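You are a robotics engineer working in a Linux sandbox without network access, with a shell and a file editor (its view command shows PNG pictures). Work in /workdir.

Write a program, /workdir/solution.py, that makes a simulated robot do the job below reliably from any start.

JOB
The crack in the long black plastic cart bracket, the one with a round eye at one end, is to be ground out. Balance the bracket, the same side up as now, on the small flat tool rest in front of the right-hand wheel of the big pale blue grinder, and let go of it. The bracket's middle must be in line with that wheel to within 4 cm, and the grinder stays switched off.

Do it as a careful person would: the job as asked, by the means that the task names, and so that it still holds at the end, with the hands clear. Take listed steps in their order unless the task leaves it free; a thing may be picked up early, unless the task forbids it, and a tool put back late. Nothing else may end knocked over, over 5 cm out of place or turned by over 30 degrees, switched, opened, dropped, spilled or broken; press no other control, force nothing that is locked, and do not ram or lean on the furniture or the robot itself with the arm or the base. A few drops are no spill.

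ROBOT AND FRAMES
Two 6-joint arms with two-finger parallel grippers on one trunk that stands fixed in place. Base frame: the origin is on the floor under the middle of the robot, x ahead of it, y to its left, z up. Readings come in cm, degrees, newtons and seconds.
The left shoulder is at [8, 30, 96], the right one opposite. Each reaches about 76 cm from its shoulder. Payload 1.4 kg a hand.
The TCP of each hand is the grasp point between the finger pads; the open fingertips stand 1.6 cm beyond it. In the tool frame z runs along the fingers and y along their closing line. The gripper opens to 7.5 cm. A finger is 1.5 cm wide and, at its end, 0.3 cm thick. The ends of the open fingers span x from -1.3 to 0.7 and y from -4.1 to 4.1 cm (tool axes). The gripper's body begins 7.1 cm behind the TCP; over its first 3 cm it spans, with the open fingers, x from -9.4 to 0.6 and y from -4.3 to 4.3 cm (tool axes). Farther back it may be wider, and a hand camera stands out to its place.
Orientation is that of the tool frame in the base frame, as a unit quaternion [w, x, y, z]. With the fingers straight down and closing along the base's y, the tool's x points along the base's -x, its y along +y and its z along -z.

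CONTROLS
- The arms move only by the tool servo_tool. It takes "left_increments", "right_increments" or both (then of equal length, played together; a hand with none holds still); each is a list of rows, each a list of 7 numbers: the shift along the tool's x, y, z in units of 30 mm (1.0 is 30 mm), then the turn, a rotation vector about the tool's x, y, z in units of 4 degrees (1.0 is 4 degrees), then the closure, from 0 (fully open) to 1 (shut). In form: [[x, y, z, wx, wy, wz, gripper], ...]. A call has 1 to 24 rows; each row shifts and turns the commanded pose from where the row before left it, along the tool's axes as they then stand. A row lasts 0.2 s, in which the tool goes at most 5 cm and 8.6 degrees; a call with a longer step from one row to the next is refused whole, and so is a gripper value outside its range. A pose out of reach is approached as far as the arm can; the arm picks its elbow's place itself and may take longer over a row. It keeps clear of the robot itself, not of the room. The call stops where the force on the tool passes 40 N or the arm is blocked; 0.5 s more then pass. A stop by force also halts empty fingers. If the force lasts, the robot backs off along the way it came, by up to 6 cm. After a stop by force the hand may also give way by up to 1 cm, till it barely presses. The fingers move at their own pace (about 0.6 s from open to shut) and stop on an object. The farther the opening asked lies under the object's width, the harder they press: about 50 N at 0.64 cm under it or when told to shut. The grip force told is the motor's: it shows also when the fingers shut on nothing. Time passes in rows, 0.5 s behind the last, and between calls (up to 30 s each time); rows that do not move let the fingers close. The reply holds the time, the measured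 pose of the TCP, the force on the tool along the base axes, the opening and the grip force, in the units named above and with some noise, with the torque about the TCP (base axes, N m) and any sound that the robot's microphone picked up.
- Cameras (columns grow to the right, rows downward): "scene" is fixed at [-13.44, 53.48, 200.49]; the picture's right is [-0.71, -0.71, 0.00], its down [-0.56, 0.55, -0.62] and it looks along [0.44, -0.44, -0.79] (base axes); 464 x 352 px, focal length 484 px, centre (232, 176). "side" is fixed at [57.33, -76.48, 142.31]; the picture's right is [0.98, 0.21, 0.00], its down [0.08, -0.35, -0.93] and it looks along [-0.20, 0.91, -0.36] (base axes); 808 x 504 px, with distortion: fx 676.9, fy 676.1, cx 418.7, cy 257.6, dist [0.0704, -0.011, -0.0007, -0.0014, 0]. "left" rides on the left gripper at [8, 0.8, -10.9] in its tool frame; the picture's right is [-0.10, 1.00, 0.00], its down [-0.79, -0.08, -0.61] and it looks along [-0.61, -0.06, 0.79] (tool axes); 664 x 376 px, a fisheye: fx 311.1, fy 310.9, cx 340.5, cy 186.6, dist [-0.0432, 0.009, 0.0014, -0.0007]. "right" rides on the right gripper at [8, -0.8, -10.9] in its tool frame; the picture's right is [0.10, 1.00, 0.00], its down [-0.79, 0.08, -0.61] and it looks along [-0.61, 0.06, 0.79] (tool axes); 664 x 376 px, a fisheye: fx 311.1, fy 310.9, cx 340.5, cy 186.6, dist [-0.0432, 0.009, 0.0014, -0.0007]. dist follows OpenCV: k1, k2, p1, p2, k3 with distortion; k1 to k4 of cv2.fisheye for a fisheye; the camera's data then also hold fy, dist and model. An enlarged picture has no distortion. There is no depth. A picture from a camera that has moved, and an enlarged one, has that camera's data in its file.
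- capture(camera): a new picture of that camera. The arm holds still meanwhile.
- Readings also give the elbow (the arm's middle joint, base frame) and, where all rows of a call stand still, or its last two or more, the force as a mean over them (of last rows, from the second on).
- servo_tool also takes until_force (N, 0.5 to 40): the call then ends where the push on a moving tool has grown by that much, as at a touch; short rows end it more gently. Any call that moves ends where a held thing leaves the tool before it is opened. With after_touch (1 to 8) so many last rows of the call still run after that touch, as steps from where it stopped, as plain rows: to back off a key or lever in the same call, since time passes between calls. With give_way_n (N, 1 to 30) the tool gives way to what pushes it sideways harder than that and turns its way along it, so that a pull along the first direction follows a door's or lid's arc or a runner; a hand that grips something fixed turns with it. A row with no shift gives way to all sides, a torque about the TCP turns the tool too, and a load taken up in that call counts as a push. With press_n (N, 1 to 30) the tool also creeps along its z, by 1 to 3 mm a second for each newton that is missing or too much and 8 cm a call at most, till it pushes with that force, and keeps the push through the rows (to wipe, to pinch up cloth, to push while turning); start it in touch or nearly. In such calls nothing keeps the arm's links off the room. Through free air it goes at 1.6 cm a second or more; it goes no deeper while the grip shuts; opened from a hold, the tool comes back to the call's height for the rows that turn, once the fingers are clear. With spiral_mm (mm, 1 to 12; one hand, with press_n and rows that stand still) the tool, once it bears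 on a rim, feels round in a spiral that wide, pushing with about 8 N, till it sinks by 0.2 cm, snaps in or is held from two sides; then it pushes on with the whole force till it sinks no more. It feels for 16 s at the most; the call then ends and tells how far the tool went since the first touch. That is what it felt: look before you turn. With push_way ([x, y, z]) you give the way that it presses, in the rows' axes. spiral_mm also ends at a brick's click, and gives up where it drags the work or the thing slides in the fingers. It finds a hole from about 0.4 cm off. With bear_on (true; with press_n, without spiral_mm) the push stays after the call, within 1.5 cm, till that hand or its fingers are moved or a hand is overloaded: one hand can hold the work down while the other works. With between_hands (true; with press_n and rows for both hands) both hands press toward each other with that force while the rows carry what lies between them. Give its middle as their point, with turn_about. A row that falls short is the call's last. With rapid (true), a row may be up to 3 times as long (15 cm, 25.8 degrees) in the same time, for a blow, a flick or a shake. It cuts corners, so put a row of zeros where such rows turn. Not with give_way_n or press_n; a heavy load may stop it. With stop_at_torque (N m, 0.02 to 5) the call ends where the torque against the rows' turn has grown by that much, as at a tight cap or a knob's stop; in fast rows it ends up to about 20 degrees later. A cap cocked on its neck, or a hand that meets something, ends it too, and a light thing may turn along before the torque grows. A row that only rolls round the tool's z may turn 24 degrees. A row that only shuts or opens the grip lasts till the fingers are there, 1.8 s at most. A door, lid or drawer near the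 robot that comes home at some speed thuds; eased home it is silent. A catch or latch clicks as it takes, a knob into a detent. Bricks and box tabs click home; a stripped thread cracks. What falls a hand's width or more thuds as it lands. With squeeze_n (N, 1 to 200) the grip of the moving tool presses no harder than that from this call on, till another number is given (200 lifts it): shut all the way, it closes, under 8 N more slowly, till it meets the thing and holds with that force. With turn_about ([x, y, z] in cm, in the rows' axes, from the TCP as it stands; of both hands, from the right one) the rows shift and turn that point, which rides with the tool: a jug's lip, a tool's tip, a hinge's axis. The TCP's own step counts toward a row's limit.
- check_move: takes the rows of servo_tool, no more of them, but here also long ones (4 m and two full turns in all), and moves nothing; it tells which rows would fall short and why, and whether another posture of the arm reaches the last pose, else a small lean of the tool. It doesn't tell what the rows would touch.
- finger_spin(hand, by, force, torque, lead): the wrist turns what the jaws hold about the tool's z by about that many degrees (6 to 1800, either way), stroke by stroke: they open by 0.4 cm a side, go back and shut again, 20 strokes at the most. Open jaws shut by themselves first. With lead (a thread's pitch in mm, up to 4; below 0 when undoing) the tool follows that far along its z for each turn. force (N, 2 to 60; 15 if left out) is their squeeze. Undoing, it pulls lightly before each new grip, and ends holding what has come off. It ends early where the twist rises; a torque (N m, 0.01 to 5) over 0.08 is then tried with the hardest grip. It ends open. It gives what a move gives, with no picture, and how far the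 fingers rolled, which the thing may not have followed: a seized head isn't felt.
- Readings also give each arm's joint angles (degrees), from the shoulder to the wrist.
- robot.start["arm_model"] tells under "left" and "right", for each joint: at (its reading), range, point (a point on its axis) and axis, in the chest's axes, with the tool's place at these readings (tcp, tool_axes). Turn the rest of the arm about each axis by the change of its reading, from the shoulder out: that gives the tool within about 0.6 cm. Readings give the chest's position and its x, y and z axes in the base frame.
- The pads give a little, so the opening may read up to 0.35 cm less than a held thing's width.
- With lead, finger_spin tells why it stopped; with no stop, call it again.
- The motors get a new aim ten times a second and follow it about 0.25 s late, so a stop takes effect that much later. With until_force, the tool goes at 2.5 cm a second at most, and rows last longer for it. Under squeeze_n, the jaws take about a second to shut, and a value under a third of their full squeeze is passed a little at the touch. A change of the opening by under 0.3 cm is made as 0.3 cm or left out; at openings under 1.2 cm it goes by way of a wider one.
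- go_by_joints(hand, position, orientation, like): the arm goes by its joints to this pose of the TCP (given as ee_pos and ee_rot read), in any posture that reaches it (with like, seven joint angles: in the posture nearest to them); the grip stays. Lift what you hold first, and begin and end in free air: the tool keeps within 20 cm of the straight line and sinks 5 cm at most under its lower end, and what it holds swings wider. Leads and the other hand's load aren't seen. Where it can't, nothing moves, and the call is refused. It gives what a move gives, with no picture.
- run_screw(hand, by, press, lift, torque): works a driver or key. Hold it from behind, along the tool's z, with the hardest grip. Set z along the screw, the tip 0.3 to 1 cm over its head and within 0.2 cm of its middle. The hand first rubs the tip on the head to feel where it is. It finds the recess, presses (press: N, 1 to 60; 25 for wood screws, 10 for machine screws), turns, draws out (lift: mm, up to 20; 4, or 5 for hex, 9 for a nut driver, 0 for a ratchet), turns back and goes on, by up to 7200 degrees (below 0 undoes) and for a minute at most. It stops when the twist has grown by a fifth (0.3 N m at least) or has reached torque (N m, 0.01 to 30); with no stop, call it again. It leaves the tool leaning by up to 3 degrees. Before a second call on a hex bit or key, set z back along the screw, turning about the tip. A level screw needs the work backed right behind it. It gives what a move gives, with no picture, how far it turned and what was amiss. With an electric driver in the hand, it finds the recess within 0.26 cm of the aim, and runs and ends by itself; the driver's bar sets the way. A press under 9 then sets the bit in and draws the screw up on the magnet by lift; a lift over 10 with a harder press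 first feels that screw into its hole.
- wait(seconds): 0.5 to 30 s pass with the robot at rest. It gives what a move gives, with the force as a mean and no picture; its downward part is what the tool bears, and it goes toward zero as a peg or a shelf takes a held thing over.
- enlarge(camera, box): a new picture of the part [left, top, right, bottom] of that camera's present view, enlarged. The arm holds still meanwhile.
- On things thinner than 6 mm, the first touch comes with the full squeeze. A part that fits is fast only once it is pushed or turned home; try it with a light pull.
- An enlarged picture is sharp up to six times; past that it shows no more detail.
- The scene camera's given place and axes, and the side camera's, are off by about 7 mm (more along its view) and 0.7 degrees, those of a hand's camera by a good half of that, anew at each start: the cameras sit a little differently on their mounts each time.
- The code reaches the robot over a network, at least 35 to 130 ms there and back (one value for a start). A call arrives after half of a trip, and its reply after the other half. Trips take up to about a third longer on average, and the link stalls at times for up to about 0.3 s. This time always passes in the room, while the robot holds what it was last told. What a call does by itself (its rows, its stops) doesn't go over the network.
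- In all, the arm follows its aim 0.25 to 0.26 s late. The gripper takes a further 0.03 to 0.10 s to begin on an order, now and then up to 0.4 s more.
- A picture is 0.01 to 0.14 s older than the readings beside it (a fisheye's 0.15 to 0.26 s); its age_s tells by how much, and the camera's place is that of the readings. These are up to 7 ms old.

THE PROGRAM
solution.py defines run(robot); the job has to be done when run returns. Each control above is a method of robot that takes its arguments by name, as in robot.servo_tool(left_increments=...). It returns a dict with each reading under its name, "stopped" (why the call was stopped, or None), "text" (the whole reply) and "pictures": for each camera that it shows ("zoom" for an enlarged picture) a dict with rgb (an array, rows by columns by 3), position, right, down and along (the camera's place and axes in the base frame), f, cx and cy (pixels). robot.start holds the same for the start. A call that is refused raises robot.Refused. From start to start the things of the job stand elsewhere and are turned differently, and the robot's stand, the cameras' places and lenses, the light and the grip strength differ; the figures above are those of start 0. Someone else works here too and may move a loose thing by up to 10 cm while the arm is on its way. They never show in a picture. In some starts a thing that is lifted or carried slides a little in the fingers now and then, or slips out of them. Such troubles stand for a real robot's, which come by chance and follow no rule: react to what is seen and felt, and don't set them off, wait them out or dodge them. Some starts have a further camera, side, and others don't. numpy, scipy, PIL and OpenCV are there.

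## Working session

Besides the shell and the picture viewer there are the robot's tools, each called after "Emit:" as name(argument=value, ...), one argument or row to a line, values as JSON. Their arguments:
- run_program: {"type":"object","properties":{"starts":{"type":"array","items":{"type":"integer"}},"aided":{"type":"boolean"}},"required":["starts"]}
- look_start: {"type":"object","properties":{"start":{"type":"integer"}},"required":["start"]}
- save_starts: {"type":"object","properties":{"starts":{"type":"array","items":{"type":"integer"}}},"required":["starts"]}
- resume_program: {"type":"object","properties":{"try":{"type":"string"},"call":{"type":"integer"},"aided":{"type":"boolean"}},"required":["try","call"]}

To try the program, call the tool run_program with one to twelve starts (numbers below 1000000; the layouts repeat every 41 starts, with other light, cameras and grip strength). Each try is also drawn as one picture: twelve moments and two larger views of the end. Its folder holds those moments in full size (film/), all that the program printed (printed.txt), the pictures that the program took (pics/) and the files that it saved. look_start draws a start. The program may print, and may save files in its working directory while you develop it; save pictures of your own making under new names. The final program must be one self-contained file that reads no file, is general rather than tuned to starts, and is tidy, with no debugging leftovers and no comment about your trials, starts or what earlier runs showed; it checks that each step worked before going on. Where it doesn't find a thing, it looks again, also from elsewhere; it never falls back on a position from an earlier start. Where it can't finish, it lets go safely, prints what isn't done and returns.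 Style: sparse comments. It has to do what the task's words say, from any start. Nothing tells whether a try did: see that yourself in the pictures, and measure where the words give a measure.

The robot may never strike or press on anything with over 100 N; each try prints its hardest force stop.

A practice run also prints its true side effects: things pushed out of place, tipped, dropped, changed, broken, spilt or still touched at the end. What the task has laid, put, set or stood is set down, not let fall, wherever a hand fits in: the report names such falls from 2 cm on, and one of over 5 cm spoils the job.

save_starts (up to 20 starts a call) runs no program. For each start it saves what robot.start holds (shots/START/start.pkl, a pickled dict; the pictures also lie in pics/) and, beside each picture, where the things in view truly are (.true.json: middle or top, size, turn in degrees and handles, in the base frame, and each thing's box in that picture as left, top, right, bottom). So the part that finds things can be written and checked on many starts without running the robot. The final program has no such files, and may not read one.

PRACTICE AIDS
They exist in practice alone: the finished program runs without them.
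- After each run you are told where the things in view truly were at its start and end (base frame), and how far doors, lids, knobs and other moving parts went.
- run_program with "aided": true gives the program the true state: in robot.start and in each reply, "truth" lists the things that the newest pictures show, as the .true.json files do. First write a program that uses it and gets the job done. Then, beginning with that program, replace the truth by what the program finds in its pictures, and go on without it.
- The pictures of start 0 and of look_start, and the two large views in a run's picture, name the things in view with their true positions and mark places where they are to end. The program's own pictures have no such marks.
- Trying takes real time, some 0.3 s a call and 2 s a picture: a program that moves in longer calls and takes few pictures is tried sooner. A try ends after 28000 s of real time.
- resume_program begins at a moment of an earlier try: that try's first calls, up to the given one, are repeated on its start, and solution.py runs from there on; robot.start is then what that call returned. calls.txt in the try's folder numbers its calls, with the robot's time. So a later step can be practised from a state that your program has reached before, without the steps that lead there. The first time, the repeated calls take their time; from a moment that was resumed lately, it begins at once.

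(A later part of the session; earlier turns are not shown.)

View /workdir/tmp/a.png

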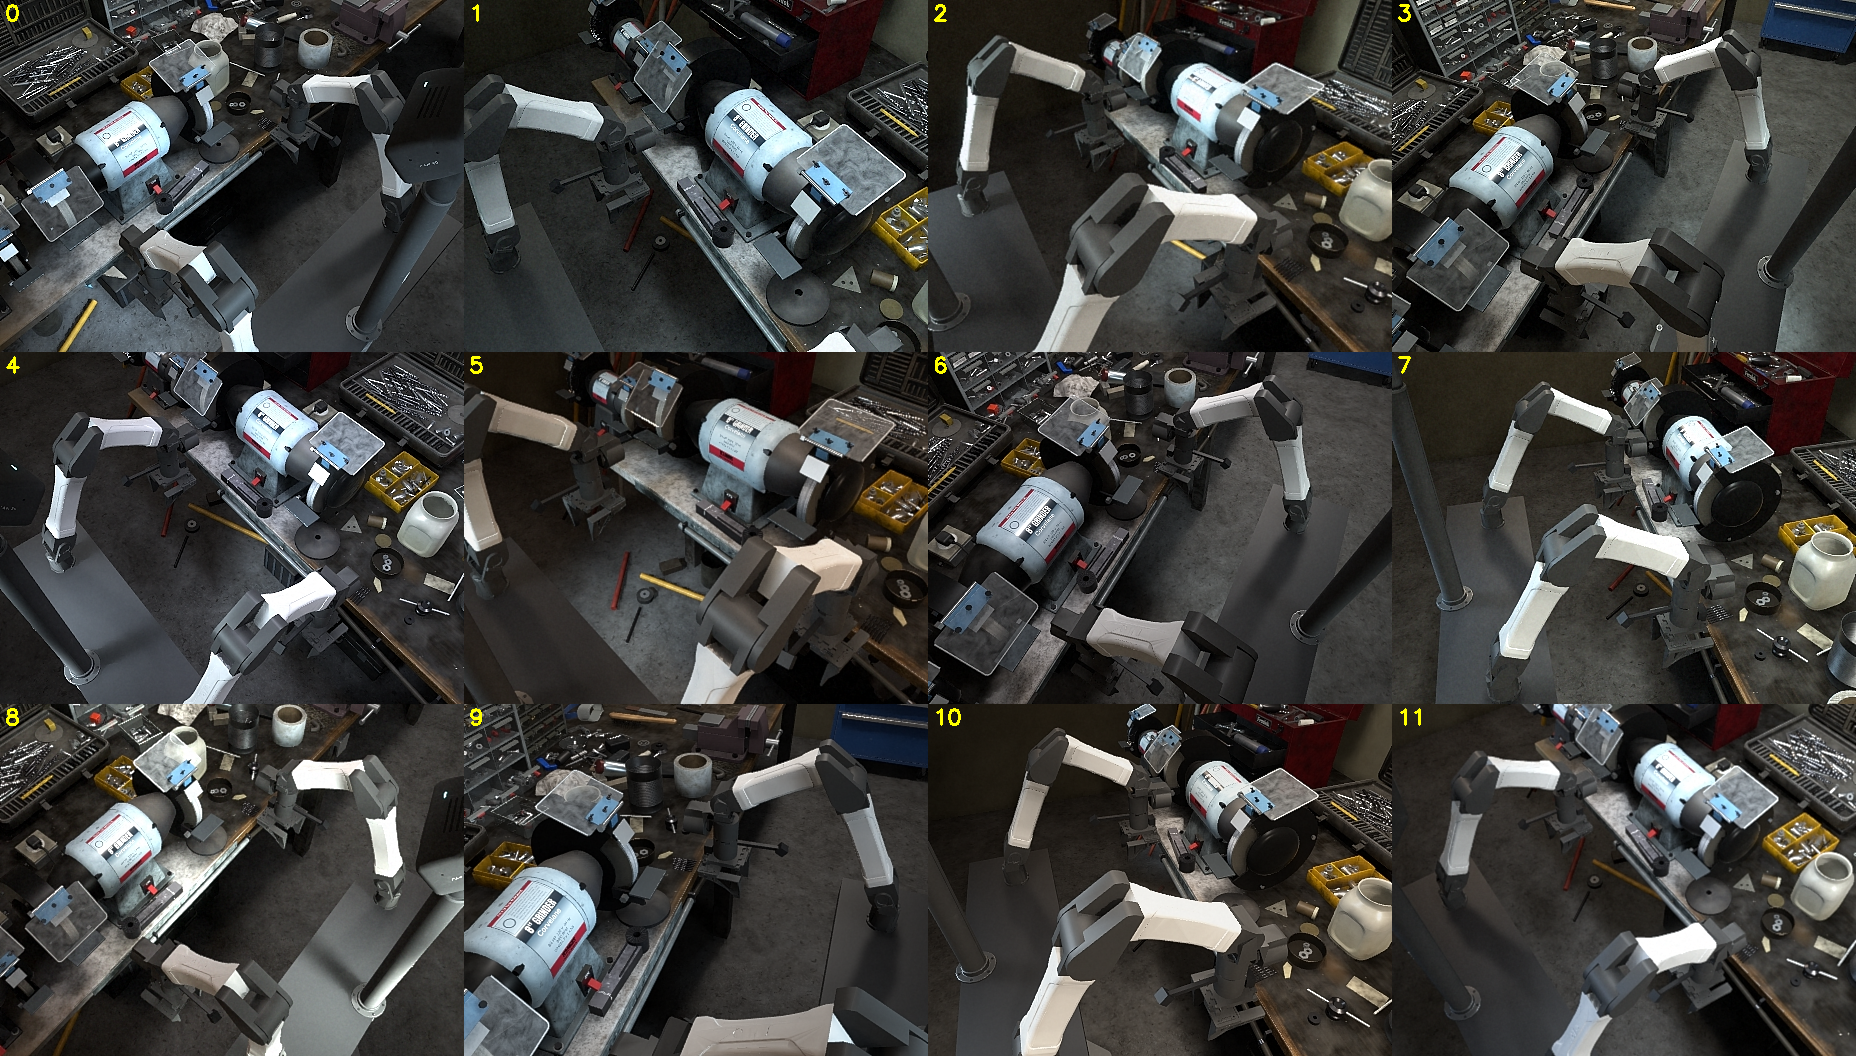

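View /workdir/tmp/b.png

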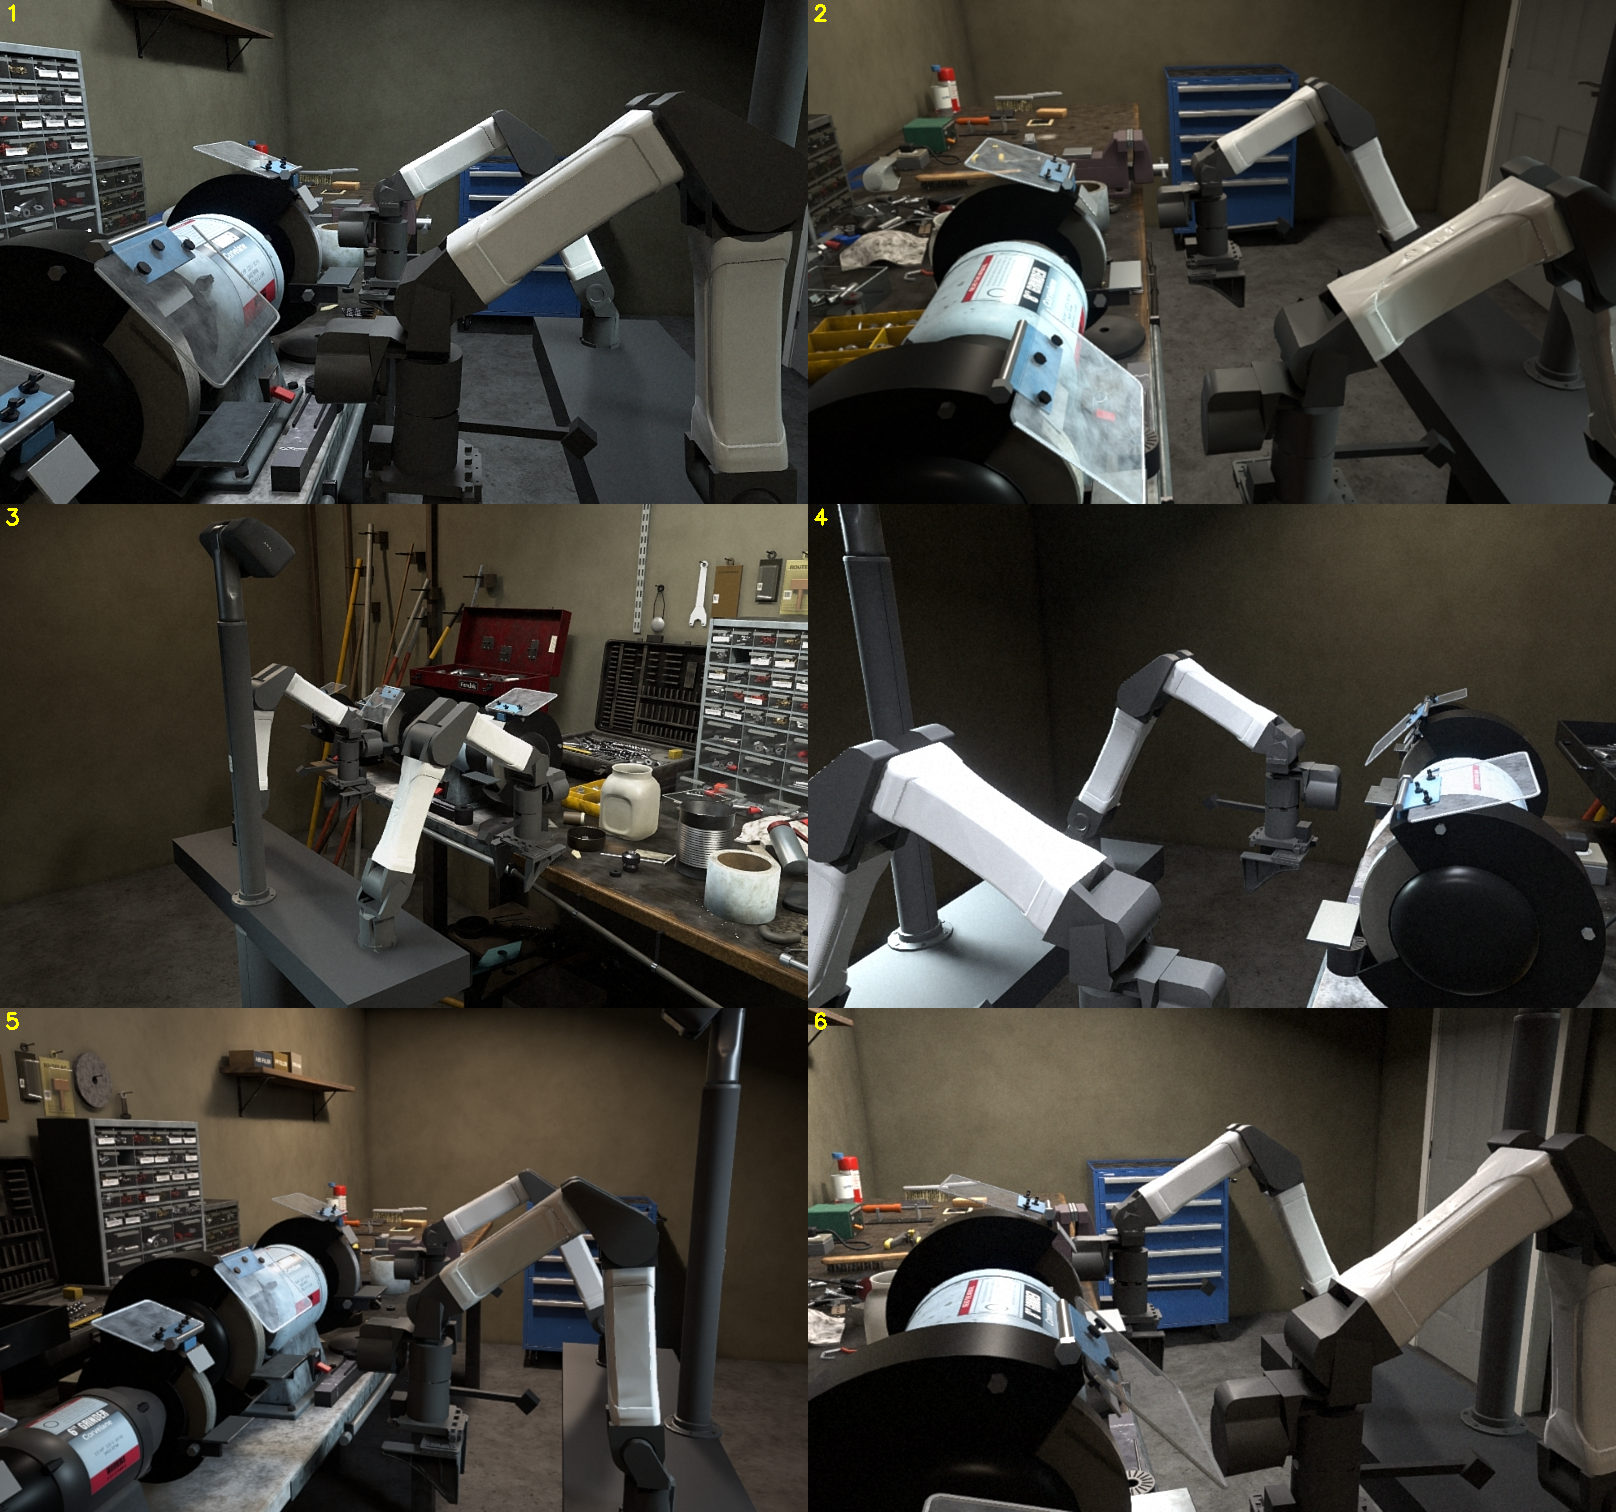

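```bash
cd /workdir; cat > solution.py <<'E'
import numpy as np, pickle
from scipy.spatial.transform import Rotation as Rot

def proj(p, X):
    d = np.array(X, float) - p['position']
    return np.array([d @ p['right'], d @ p['down']]) / (d @ p['along']) * p['f'] + [p['cx'], p['cy']]

def run(robot):
    s = robot.start
    T = {t['name']: t for t in s['truth']}
    print(s['truth'])
    b = T['cracked cart bracket']['centre']
    sc = s['pictures']['scene']
    c = proj(sc, b)
    r = robot.enlarge(camera='scene', box=[int(c[0]-58), int(c[1]-44), int(c[0]+58), int(c[1]+44)])
    print(r['text'], {k: (v if k!='rgb' else v.shape) for k, v in r['pictures']['zoom'].items()})
    c = proj(sc, [48, -8, 101])
    r = robot.enlarge(camera='scene', box=[int(c[0]-58), int(c[1]-44), int(c[0]+58), int(c[1]+44)])
    r = robot.servo_tool(left_increments=[[0,0,-1,0,0,0,0]]*8, right_increments=[[0.3,0,-1,0,0,0,0]]*8)
    print(r['text'], r['pictures'].keys())
    r = robot.servo_tool(left_increments=[[0,0,0,0,0,0,0]]*2, right_increments=[[0,0,0,0,0,0,0]]*2)
    print(r['text'], r['pictures'].keys())
    r = robot.check_move(left_increments=[[0,0,-10,0,0,0,0]]*2)
    print(r)
    r = robot.capture(camera='right')
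    print(r['text'], r['pictures'].keys())
    r = robot.enlarge(camera='right', box=[232,100,432,300])
    print(r['text'], {k: (v if k!='rgb' else v.shape) for k, v in r['pictures']['zoom'].items()})
    r = robot.enlarge(camera='right', box=[20,20,644,356])
    print(r['text'], {k: (v if k!='rgb' else v.shape) for k, v in r['pictures']['zoom'].items()})
E
```

```text
(no output)
```

Emit:
run_program(
  starts=[1],
  aided=true,
)

```text
start 1: the program ran to its end; ended at 3 s after 8 calls; force stops 0; side effects: none; picture: runs/005_start1/film.png
truly, at the start (base frame, cm): cracked cart bracket middle [48.7, 15.0, 91.9], turned 89.0 degrees; drill bit middle [50.0, -28.7, 90.2], turned 6.0 degrees; drill bit middle [49.8, -28.1, 90.2], turned 6.0 degrees; drill bit middle [50.1, -29.4, 90.2], turned 6.0 degrees; drill bit middle [50.2, -30.0, 90.2], turned 6.0 degrees; drill bit middle [50.3, -30.7, 90.2], turned 6.0 degrees; drill bit middle [50.4, -31.4, 90.2], turned 6.0 degrees; drill bit middle [50.6, -32.0, 90.2], turned 6.0 degrees; plastic offcut middle [56.0, -31.9, 90.2], turned -122.0 degrees; thread die middle [54.4, -43.5, 90.4], turned -90.0 degrees; shallow tin middle [62.0, -29.4, 91.5], turned -90.0 degrees; backing pad middle [53.5, -12.1, 91.2], turned -90.0 degrees; tap wrench middle [58.7, -43.8, 91.9], turned -60.0 degrees; brass cap middle [67.4, -23.9, 90.4], turned -90.0 degrees; big grinder switch middle [52.3, 12.5, 94.2], turned to -25.0 degrees (shut -25.0, open 25.0); gusset plate middle [65.5, -14.0, 90.1], turned -50.0 degrees
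truly, at the end (base frame, cm): cracked cart bracket middle [48.7, 15.0, 91.9], turned 89.0 degrees; drill bit middle [49.8, -28.1, 90.2], turned 6.0 degrees; drill bit middle [50.0, -28.7, 90.2], turned 6.0 degrees; drill bit middle [50.1, -29.4, 90.2], turned 6.0 degrees; drill bit middle [50.2, -30.0, 90.2], turned 6.0 degrees; drill bit middle [50.3, -30.7, 90.2], turned 6.0 degrees; drill bit middle [50.4, -31.4, 90.2], turned 6.0 degrees; drill bit middle [50.6, -32.0, 90.2], turned 6.0 degrees; plastic offcut middle [56.0, -31.9, 90.2], turned -122.0 degrees; big grinder left eye shield middle [51.3, 37.0, 114.5], turned to -48.0 degrees (shut -48.0, open 160.0); thread die middle [54.4, -43.5, 90.4], turned -90.0 degrees; backing pad middle [53.5, -12.1, 91.2], turned -90.0 degrees; tap wrench middle [58.7, -43.8, 91.9], turned -60.0 degrees; shallow tin middle [62.0, -29.4, 91.5], turned -90.0 degrees; big grinder switch middle [52.3, 12.5, 94.2], turned to -25.0 degrees (shut -25.0, open 25.0); hex nut middle [63.6, -27.9, 90.9], turned -165.0 degrees
truly, parts that move: big grinder switch turns from -25 (shut) to 25 (open) degrees: -25 at the start, -25 to -25 on the way, -25 at the end; big grinder left eye shield turns from -48 (shut) to 160 (open) degrees: -48 at the start, -48 to -48 on the way, -48 at the end; fine grinding wheel turns from 0 (shut) to 360 (open) degrees: 0 at the start, 0 to 0 on the way, 0 at the end
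], 'yaw': 6.0, 'tilt': 0, 'foot_top_z': [90.0, 90.4]}, {'name': 'drill bit', 'centre': [50.2, -30.0, 90.2], 'size': [5.6, 0.4, 0.4], 'yaw': 6.0, 'tilt': 0, 'foot_top_z': [90.0, 90.4]}, {'name': 'drill bit', 'centre': [50.3, -30.7, 90.2], 'size': [5.8, 0.4, 0.4], 'yaw': 6.0, 'tilt': 0, 'foot_top_z': [90.0, 90.4]}, {'name': 'drill bit', 'centre': [50.4, -31.4, 90.2], 'size': [6.0, 0.4, 0.4], 'yaw': 6.0, 'tilt': 0, 'foot_top_z': [90.0, 90.4]}, {'name': 'drill bit', 'centre': [50.6, -32.0, 90.2], 'size': [6.2, 0.4, 0.4], 'yaw': 6.0, 'tilt': 0, 'foot_top_z': [90.0, 90.4]}, {'name': 'plastic offcut', 'centre': [56.0, -31.9, 90.2], 'size': [4.6, 1.9, 0.4], 'yaw': -122.0, 'tilt': 0, 'foot_top_z': [90.0, 90.4]}, {'name': 'big grinder left eye shield', 'centre': [51.3, 37.0, 114.5], 'handles': [[47.7, 37.0, 110.6]], 'moves': 'turns', 'axis': [0.0, 1.0, 0.0], 'pivot': [55.5, 37.0, 118.4], 'now': -48.0, 'shut_open': [-48.0, 160.0]}, {'name': 'thread die', 'centre': [54.4, -43.5, 90.4], 'size': [2.4, 2.4, 0.9], 'yaw': -90.0, 'tilt': 0, 'foot_top_z': [90.0, 90.9]}, {'name': 'backing pad', 'centre': [53.5, -12.1, 91.2], 'size': [12.4, 12.4, 2.4], 'yaw': -90.0, 'tilt': 0, 'foot_top_z': [90.0, 92.4]}, {'name': 'tap wrench', 'centre': [58.7, -43.8, 91.9], 'size': [12.0, 3.6, 3.8], 'yaw': -60.0, 'tilt': 0, 'foot_top_z': [90.0, 93.8]}, {'name': 'shallow tin', 'centre': [62.0, -29.4, 91.5], 'size': [8.4, 8.4, 3.0], 'yaw': -90.0, 'tilt': 0, 'foot_top_z': [90.0, 93.0]}, {'name': 'big grinder switch', 'centre': [52.3, 12.5, 94.2], 'handles': [[51.7, 12.5, 93.9]], 'moves': 'turns', 'axis': [0.0, 1.0, 0.0], 'pivot': [53.4, 12.5, 94.7], 'now': -25.0, 'shut_open': [-25.0, 25.0]}, {'name': 'fine grinding wheel', 'centre': [62.0, 37.0, 106.2], 'moves': 'turns', 'axis': [0.0, -1.0, 0.0], 'pivot': [62.0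, 37.0, 106.2], 'now': 0.0, 'shut_open': [0.0, 360.0]}], 'pictures': {}}
taken dict_keys(['right'])
3.02 times; it has an f, cx and cy of its own {'position': array([ 27.67, -31.03, 113.24]), 'right': array([-0.0984,  0.9951, -0.0033]), 'down': array([0.793 , 0.0804, 0.6038]), 'along': array([ 0.6012,  0.0568, -0.7971]), 'f': 938.2, 'cx': 362.4, 'cy': 283.6, 'age_s': 0.188, 'rgb': (664, 664, 3)}
0.50 times; it has an f, cx and cy of its own {'position': array([ 27.67, -31.03, 113.24]), 'right': array([-0.0984,  0.9951, -0.0033]), 'down': array([0.793 , 0.0804, 0.6038]), 'along': array([ 0.6012,  0.0568, -0.7971]), 'f': 154.8, 'cx': 331.8, 'cy': 331.8, 'age_s': 0.181, 'rgb': (664, 664, 3)}
```

```bash
cd /workdir; ls -R runs/005_start1 | head -50; cat runs/005_start1/calls.txt; cut -c1-420 runs/005_start1/printed.txt | tail -n +2
```

```text
runs/005_start1:
calls.txt
film
film.png
pics
printed.txt
solution.py

runs/005_start1/film:
00_0s.png
01_0s.png
02_0s.png
03_0s.png
04_0s.png
05_0s.png
06_3s.png
07_3s.png
08_3s.png
09_3s.png
10_3s.png
11_3s.png

runs/005_start1/pics:
000_left.json
000_left.png
000_right.json
000_right.png
000_scene.json
000_scene.png
000_side.json
000_side.png
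001_zoom.json
001_zoom.png
002_zoom.json
002_zoom.png
006_right.json
006_right.png
007_zoom.json
007_zoom.png
008_zoom.json
008_zoom.png
1 0.1 s enlarge
2 0.1 s enlarge
3 1.7 s servo_tool
4 2.6 s servo_tool
5 2.6 s check_move
6 2.7 s capture
7 2.7 s enlarge
8 2.8 s enlarge
4.00 times; it has an f, cx and cy of its own {'position': array([ 11.2 , -40.99, 177.59]), 'right': array([ 0.8489, -0.5285,  0.    ]), 'down': array([-0.3952, -0.6348, -0.6639]), 'along': array([ 0.3509,  0.5636, -0.7478]), 'f': 1934.2, 'cx': 196.0, 'cy': 60.0, 'age_s': 0.105, 'rgb': (352, 464, 3)}
time_s: 1.7
left_ee_pos: [30.36, 30.2, 103.39]
left_ee_rot: [0.003, -0.002, 1.0, -0.004]
left_contact_force: [-5.4, -0.5, -3.4]
left_moment: [0.0, -0.04, 0.02]
left_opening: 7.5
left_finger_force: 0.0
left_joint angles: [-0.7, 4.2, 0.0, 87.9, 87.7, 89.6, -0.5]
left_elbow: [9.9, 29.99, 122.33]
right_ee_pos: [35.49, -30.29, 102.1]
right_ee_rot: [-0.005, 0.0, 1.0, -0.003]
right_contact_force: [-4.9, -0.5, -4.4]
right_moment: [-0.01, -0.06, 0.01]
right_opening: 7.5
right_finger_force: 0.0
right_joint angles: [-0.3, 16.2, 0.0, 76.7, 87.7, 90.3, -0.4]
right_elbow: [15.41, -30.1, 121.31]
right hand out of reach, approached as far as the arm can: row 5 (row 5: joint 4 at its end (1 is at the shoulder); short by 1.0 cm and 0.0 degrees)
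left joints allow a turn about the tool's z of: [90.0, -100.0]
right joints allow a turn about the tool's z of: [120.0, -120.0]
chest position: [-0.01, 0.0, 96.0]
chest axes: [[1.0, 0.0, 0.0], [0.0, 1.0, 0.0], [0.0, 0.0, 1.0]] dict_keys([])
time_s: 2.6
left_ee_pos: [30.37, 30.2, 103.39]
left_ee_rot: [0.003, -0.002, 1.0, -0.004]
left_contact_force: [-2.4, -1.2, -2.9]
left_mean force: [-3.12, -0.9, -2.17]
left_moment: [0.0, -0.02, 0.02]
left_opening: 7.5
left_finger_force: 0.1
left_joint angles: [-0.7, 4.2, 0.0, 87.8, 87.7, 89.6, -0.5]
left_elbow: [9.9, 29.99, 122.33]
right_ee_pos: [35.51, -30.28, 102.12]
right_ee_rot: [-0.005, 0.0, 1.0, -0.003]
right_contact_force: [-0.1, -0.7, -1.5]
right_mean force: [-0.23, -0.19, -2.21]
right_moment: [0.0, -0.03, 0.0]
right_opening: 7.5
right_finger_force: 0.1
right_joint angles: [-0.3, 16.2, 0.0, 76.7, 87.6, 90.3, -0.4]
right_elbow: [15.41, -30.1, 121.31]
left joints allow a turn about the tool's z of: [90.0, -100.0]
right joints allow a turn about the tool's z of: [120.0, -120.0]
chest position: [-0.01, 0.0, 96.0]
chest axes: [[1.0, 0.0, 0.0], [0.0, 1.0, 0.0], [0.0, 0.0, 1.0]] dict_keys([])
{'stopped': None, 'text': 'left hand would fall short: row 1, 2 (row 1: joint 4 at its end (1 is at the shoulder); short by 30.2 cm and 0.0 degrees; no clear posture reaches the last pose from here)', 'left hand would fall short': 'row 1, 2 (row 1: joint 4 at its end (1 is at the shoulder); short by 30.2 cm and 0.0 degrees; no clear posture reaches the last pose from here)', 'truth': [{'name': 'cracked cart bracket',
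taken dict_keys(['right'])
3.02 times; it has an f, cx and cy of its own {'position': array([ 27.67, -31.03, 113.24]), 'right': array([-0.0984,  0.9951, -0.0033]), 'down': array([0.793 , 0.0804, 0.6038]), 'along': array([ 0.6012,  0.0568, -0.7971]), 'f': 938.2, 'cx': 362.4, 'cy': 283.6, 'age_s': 0.188, 'rgb': (664, 664, 3)}
0.50 times; it has an f, cx and cy of its own {'position': array([ 27.67, -31.03, 113.24]), 'right': array([-0.0984,  0.9951, -0.0033]), 'down': array([0.793 , 0.0804, 0.6038]), 'along': array([ 0.6012,  0.0568, -0.7971]), 'f': 154.8, 'cx': 331.8, 'cy': 331.8, 'age_s': 0.181, 'rgb': (664, 664, 3)}
```

View /workdir/runs/005_start1/film.png

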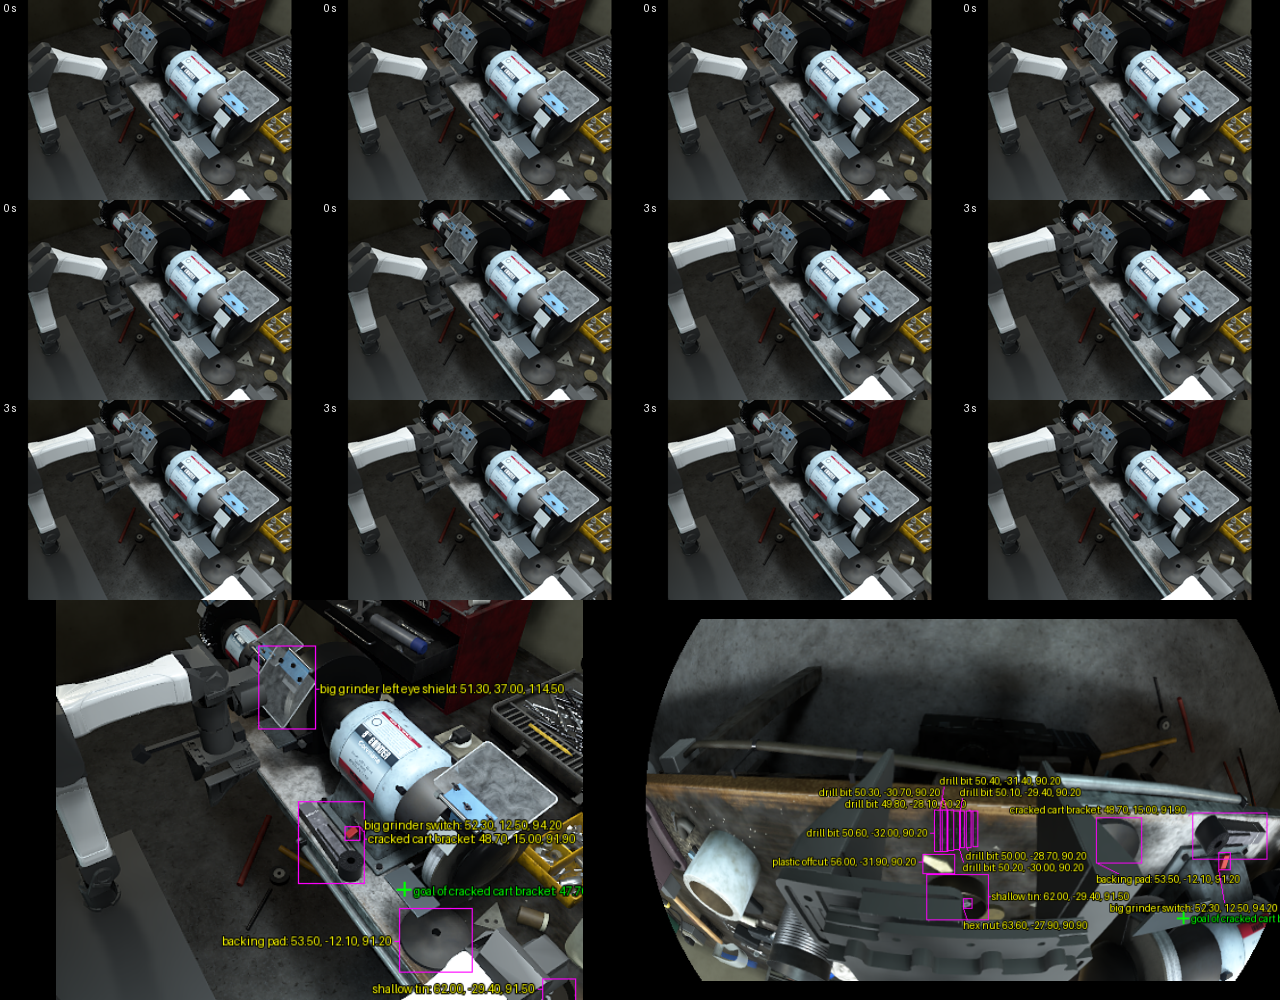

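```bash
cd /workdir; python3 -c "
import cv2,numpy as np
a=cv2.imread('runs/005_start1/pics/001_zoom.png');b=cv2.imread('runs/005_start1/pics/002_zoom.png')
im=np.hstack([a,b]); im=(255*(im/255)**0.6).astype('uint8')
cv2.imwrite('tmp/a.png',cv2.resize(im,None,fx=1.7,fy=1.7,interpolation=cv2.INTER_CUBIC))"
```

```text
(no output)
```

View /workdir/tmp/a.png

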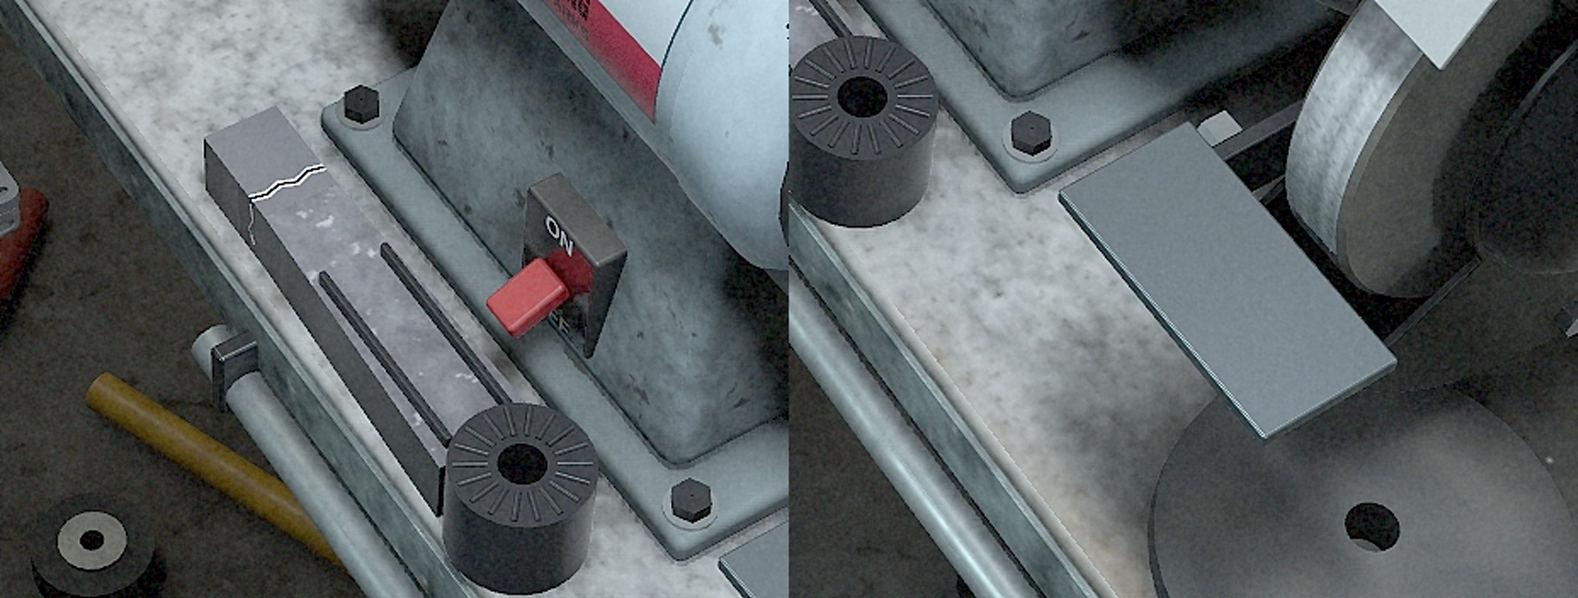

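```bash
cd /workdir; cat > tmp/kin.py <<'E'
import numpy as np, pickle
from scipy.spatial.transform import Rotation as Rot
from scipy.optimize import least_squares
class Arm:
    def __init__(s, model, chest):
        idx=[0,1,3,4,5,6]
        s.at=np.array(model['at'])[idx]; s.rng=np.array(model['range'])[idx]
        s.pt=np.array(model['point'])[idx]+chest; s.ax=np.array(model['axis'])[idx]; s.ax/=np.linalg.norm(s.ax,axis=1)[:,None]
        s.tcp=np.array(model['tcp'])+chest; s.R=Rot.from_matrix(np.array(model['tool_axes']).T).as_matrix()
    def fk(s,q,full=False):
        R=np.eye(3); t=np.zeros(3); P=[];A=[];F=[]
        for a,p,d in zip(s.ax,s.pt,np.radians(q-s.at)):
            P.append(R@p+t);A.append(R@a)
            K=np.array([[0,-a[2],a[1]],[a[2],0,-a[0]],[-a[1],a[0],0]])
            r=np.eye(3)+np.sin(d)*K+(1-np.cos(d))*K@K
            t=t+R@(p-r@p); R=R@r; F.append((R,t))
        if full: return R@s.tcp+t,R@s.R,np.array(P),np.array(A),F
        return R@s.tcp+t,R@s.R
    def ik(s,p,R,q0=None,margin=0):
        q=(s.at if q0 is None else q0).copy()
        for it in range(60):
            pp,RR,P,A,F=s.fk(q,True)
            e=np.r_[p-pp,20*Rot.from_matrix(R@RR.T).as_rotvec()]
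            if np.abs(e).max()<0.01: break
            J=np.vstack([np.cross(A,pp-P).T,20*A.T])
            dq=np.linalg.solve(J.T@J+1.0*np.eye(6),J.T@e)
            dq*=min(1,0.4/np.abs(dq).max())
            q=np.clip(q+np.degrees(dq),s.rng[:,0]+margin,s.rng[:,1]-margin)
        return q,np.linalg.norm(e)
d=pickle.load(open('/workdir/shots/0/start.pkl','rb'))
ARMS={h:Arm(d['arm_model'][h],np.array(d['chest position'])) for h in ('left','right')}
def frame(z,y):
    z=np.array(z,float);z/=np.linalg.norm(z);y=np.array(y,float);y-=z*(y@z);y/=np.linalg.norm(y)
    return np.c_[np.cross(y,z),y,z]
if __name__=='__main__':
    np.set_printoptions(precision=1,suppress=True,linewidth=200)
    for hand,p in (('left',[59,8,91.6]),('left',[54,8,91.6]),('right',[59,8,91.6]),('left',[57.7,-12,102.5]),('right',[57.7,-7,102.5]),('right',[52.7,-7,102.5])):
      for sgn in (1,-1):
        print(hand,p,'tool y sign',sgn,' rows: lean about x (z_y), cols: lean about y 0..70')
        for b in range(-60,61,15):
            row=''
            for a in range(0,71,5):
                R=Rot.from_euler('xy',[b,-a],degrees=True).as_matrix()@frame([0,0,-1],[sgn,0,0])
                q,e=ARMS[hand].ik(np.array(p,float),R,margin=2)
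                row+=' #' if e<0.1 else ' .'
            print('%4d'%b,row)
E
python3 tmp/kin.py > tmp/o.txt; python3 - <<'E'
L=open('/workdir/tmp/o.txt').read().split('\n')
B=[L[i:i+10] for i in range(0,120,10)]
for i in range(0,12,2):
    print(B[i][0][:40],'|',B[i+1][0][:40])
    for a,b in zip(B[i][1:],B[i+1][1:]): print(a,'   |',b)
E
```

```text
left [59, 8, 91.6] tool y sign 1  rows:  | left [59, 8, 91.6] tool y sign -1  rows:
 -60  . # # # # # # # # # # # # # #    |  -60  # # # # # # # # # # # # # # #
 -45  . . # # # # # # # # # # # # #    |  -45  . # # # # # # # # # # # # # #
 -30  . . . # # # # # # # # # # # #    |  -30  . # # # # # # # # # # # # # #
 -15  . . . . # # # # # # # # # # #    |  -15  . . # # # # # # # # # # # # #
   0  . . . . . # # # # # # # # # #    |    0  . . . # # # # # # # # # # # #
  15  . . . . . . . # # # # # # # #    |   15  . . . . . # # # # # # # # # #
  30  . . . . . . . . . . # # # # #    |   30  . . . . . . . . . . . . . . #
  45  . . . . . . . . . . . . . . .    |   45  . . . . . . . . . . . . . . .
  60  . . . . . . . . . . . . . . .    |   60  . . . . . . . . . . . . . . .
left [54, 8, 91.6] tool y sign 1  rows:  | left [54, 8, 91.6] tool y sign -1  rows:
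 -60  # # # # # # # # # # # # # # #    |  -60  # # # # # # # # # # # # # # #
 -45  # # # # # # # # # # # # # # #    |  -45  # # # # # # # # # # # # # # #
 -30  # # # # # # # # # # # # # # #    |  -30  # # # # # # # # # # # # # # #
 -15  . . # # # # # # # # # # # # #    |  -15  # # # # # # # # # # # # # # #
   0  . . . # # # # # # # # # # # #    |    0  . # # # # # # # # # # # # # #
  15  . . . . . # # # # # # # # # #    |   15  . . . . . . . . . . # # # # #
  30  . . . . . . . . # # # # # # #    |   30  . . . . . . . . . . . . . . .
  45  . . . . . . . . . . . . . . .    |   45  . . . . . . . . . . . . . . .
  60  . . . . . . . . . . . . . . .    |   60  . . . . . . . . . . . . . . .
right [59, 8, 91.6] tool y sign 1  rows: | right [59, 8, 91.6] tool y sign -1  rows
 -60  . . . . . . . . . . . . . . .    |  -60  . . . . . . . . . . . . . . .
 -45  . . . . . . . . . . . . . . .    |  -45  . . . . . . . . . . . . . . .
 -30  . . . . . . . . . . . . . . .    |  -30  . . . . . . . . . . . . . . .
 -15  . . . . . . . . . . . . . . .    |  -15  . . . . . . . . . . . . . . .
   0  . . . . . . . . . . . # # # #    |    0  . . . . . . . . . . . . # # #
  15  . . . . . . . . # # # # # # #    |   15  . . . . . . . . . # # # # # #
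  30  . . . . . . # # # # # # # # #    |   30  . . . . . . # # # # # # # # #
  45  . . . . . . # # # # # # # # #    |   45  . . . . # # # # # # # # # # #
  60  . . . . . . . # # # # # # # #    |   60  . . # # # # # # # # # # # # #
left [57.7, -12, 102.5] tool y sign 1  r | left [57.7, -12, 102.5] tool y sign -1  
 -60  . . . . . . # # # # # # # # #    |  -60  . . . . . . . . . # # # # # #
 -45  . . . . . . . . # # # # # # #    |  -45  . . . . . . . . # # # # # # #
 -30  . . . . . . . . . . # # # # #    |  -30  . . . . . . . . # # # # # # #
 -15  . . . . . . . . . . . . # # #    |  -15  . . . . . . . . . . # # # # #
   0  . . . . . . . . . . . . . . .    |    0  . . . . . . . . . . . . . # #
  15  . . . . . . . . . . . . . . .    |   15  . . . . . . . . . . . . . . .
  30  . . . . . . . . . . . . . . .    |   30  . . . . . . . . . . . . . . .
  45  . . . . . . . . . . . . . . .    |   45  . . . . . . . . . . . . . . .
  60  . . . . . . . . . . . . . . .    |   60  . . . . . . . . . . . . . . .
right [57.7, -7, 102.5] tool y sign 1  r | right [57.7, -7, 102.5] tool y sign -1  
 -60  . . . . . . . . . . . . . . .    |  -60  . . . . . . . . . . . . . . .
 -45  . . . . . . . . . . . . . . .    |  -45  . . . . . . . . . . . . . . .
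 -30  . . . . . . . . . . . . . . .    |  -30  . . . . . . . . . . . . . # #
 -15  . . . . . . . . . # # # # # #    |  -15  . . . . . . . . . . # # # # #
   0  . . . . . . # # # # # # # # #    |    0  . . . . . . . . # # # # # # #
  15  . . . . # # # # # # # # # # #    |   15  . . . . . . # # # # # # # # #
  30  . . . # # # # # # # # # # # #    |   30  . . . . . # # # # # # # # # #
  45  . . . # # # # # # # # # # # #    |   45  . . . . # # # # # # # # # # #
  60  . . # . # # # # # # # # # # #    |   60  . . # # # # # # # # # # # # #
right [52.7, -7, 102.5] tool y sign 1  r | right [52.7, -7, 102.5] tool y sign -1  
 -60  . . . . . . . . . . . . . . .    |  -60  . . . . . . . . . . . . . . .
 -45  . . . . . . . . . . . . . . .    |  -45  . . . . . . . . . . . . . . .
 -30  . . . . . . . . . . . . . . .    |  -30  . . . . . . . . . . . # # # #
 -15  . . . . . . . . . . . . # # #    |  -15  . . . . . . . . # # # # # # #
   0  . . . . # # # # # # # # # # #    |    0  . . . . . . # # # # # # # # #
  15  . . . # # # # # # # # # # # #    |   15  . . . . # # # # # # # # # # #
  30  . # # # # # # # # # # # # # #    |   30  . . . # # # # # # # # # # # #
  45  # # # # # # # # # # # # # # #    |   45  . # # # # # # # # # # # # # #
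  60  # # # # # # # # # # # # # # #    |   60  # # # # # # # # # # # # # # #
```

```bash
cd /workdir; cat > solution.py <<'E'
import numpy as np, pickle
def proj(p, X):
    d = np.array(X, float) - p['position']
    return np.array([d @ p['right'], d @ p['down']]) / (d @ p['along']) * p['f'] + [p['cx'], p['cy']]

def run(robot):
    s = robot.start
    T = {t['name']: t for t in s['truth']}
    off = np.array(T['backing pad']['centre']) - [58.5, -12.1, 91.2]
    b = np.array(T['cracked cart bracket']['centre'])
    for cam in ('scene', 'side'):
        sc = s['pictures'][cam]
        H, W = sc['rgb'].shape[:2]
        for X, r in ((b, 15), (off + [55, -8, 103], 14), (off + [62, 12.5, 104], 24), (off+[60,-10,112], 22), (off+[58,35,106], 22), (np.array(s['left_ee_pos'])+[3,0,12], 22), (np.array(s['right_ee_pos'])+[3,0,12], 22)):
            c = proj(sc, X)
            w = r * sc['f'] / np.linalg.norm(X - sc['position']); h = w * H / W
            x0 = np.clip(c[0] - w, 0, max(W - 2*w, 0)); y0 = np.clip(c[1] - h, 0, max(H - 2*h, 0))
            robot.enlarge(camera=cam, box=[int(x0), int(y0), int(min(W, x0 + 2*w)), int(min(H, y0 + 2*h))])
E
```

```text
(no output)
```

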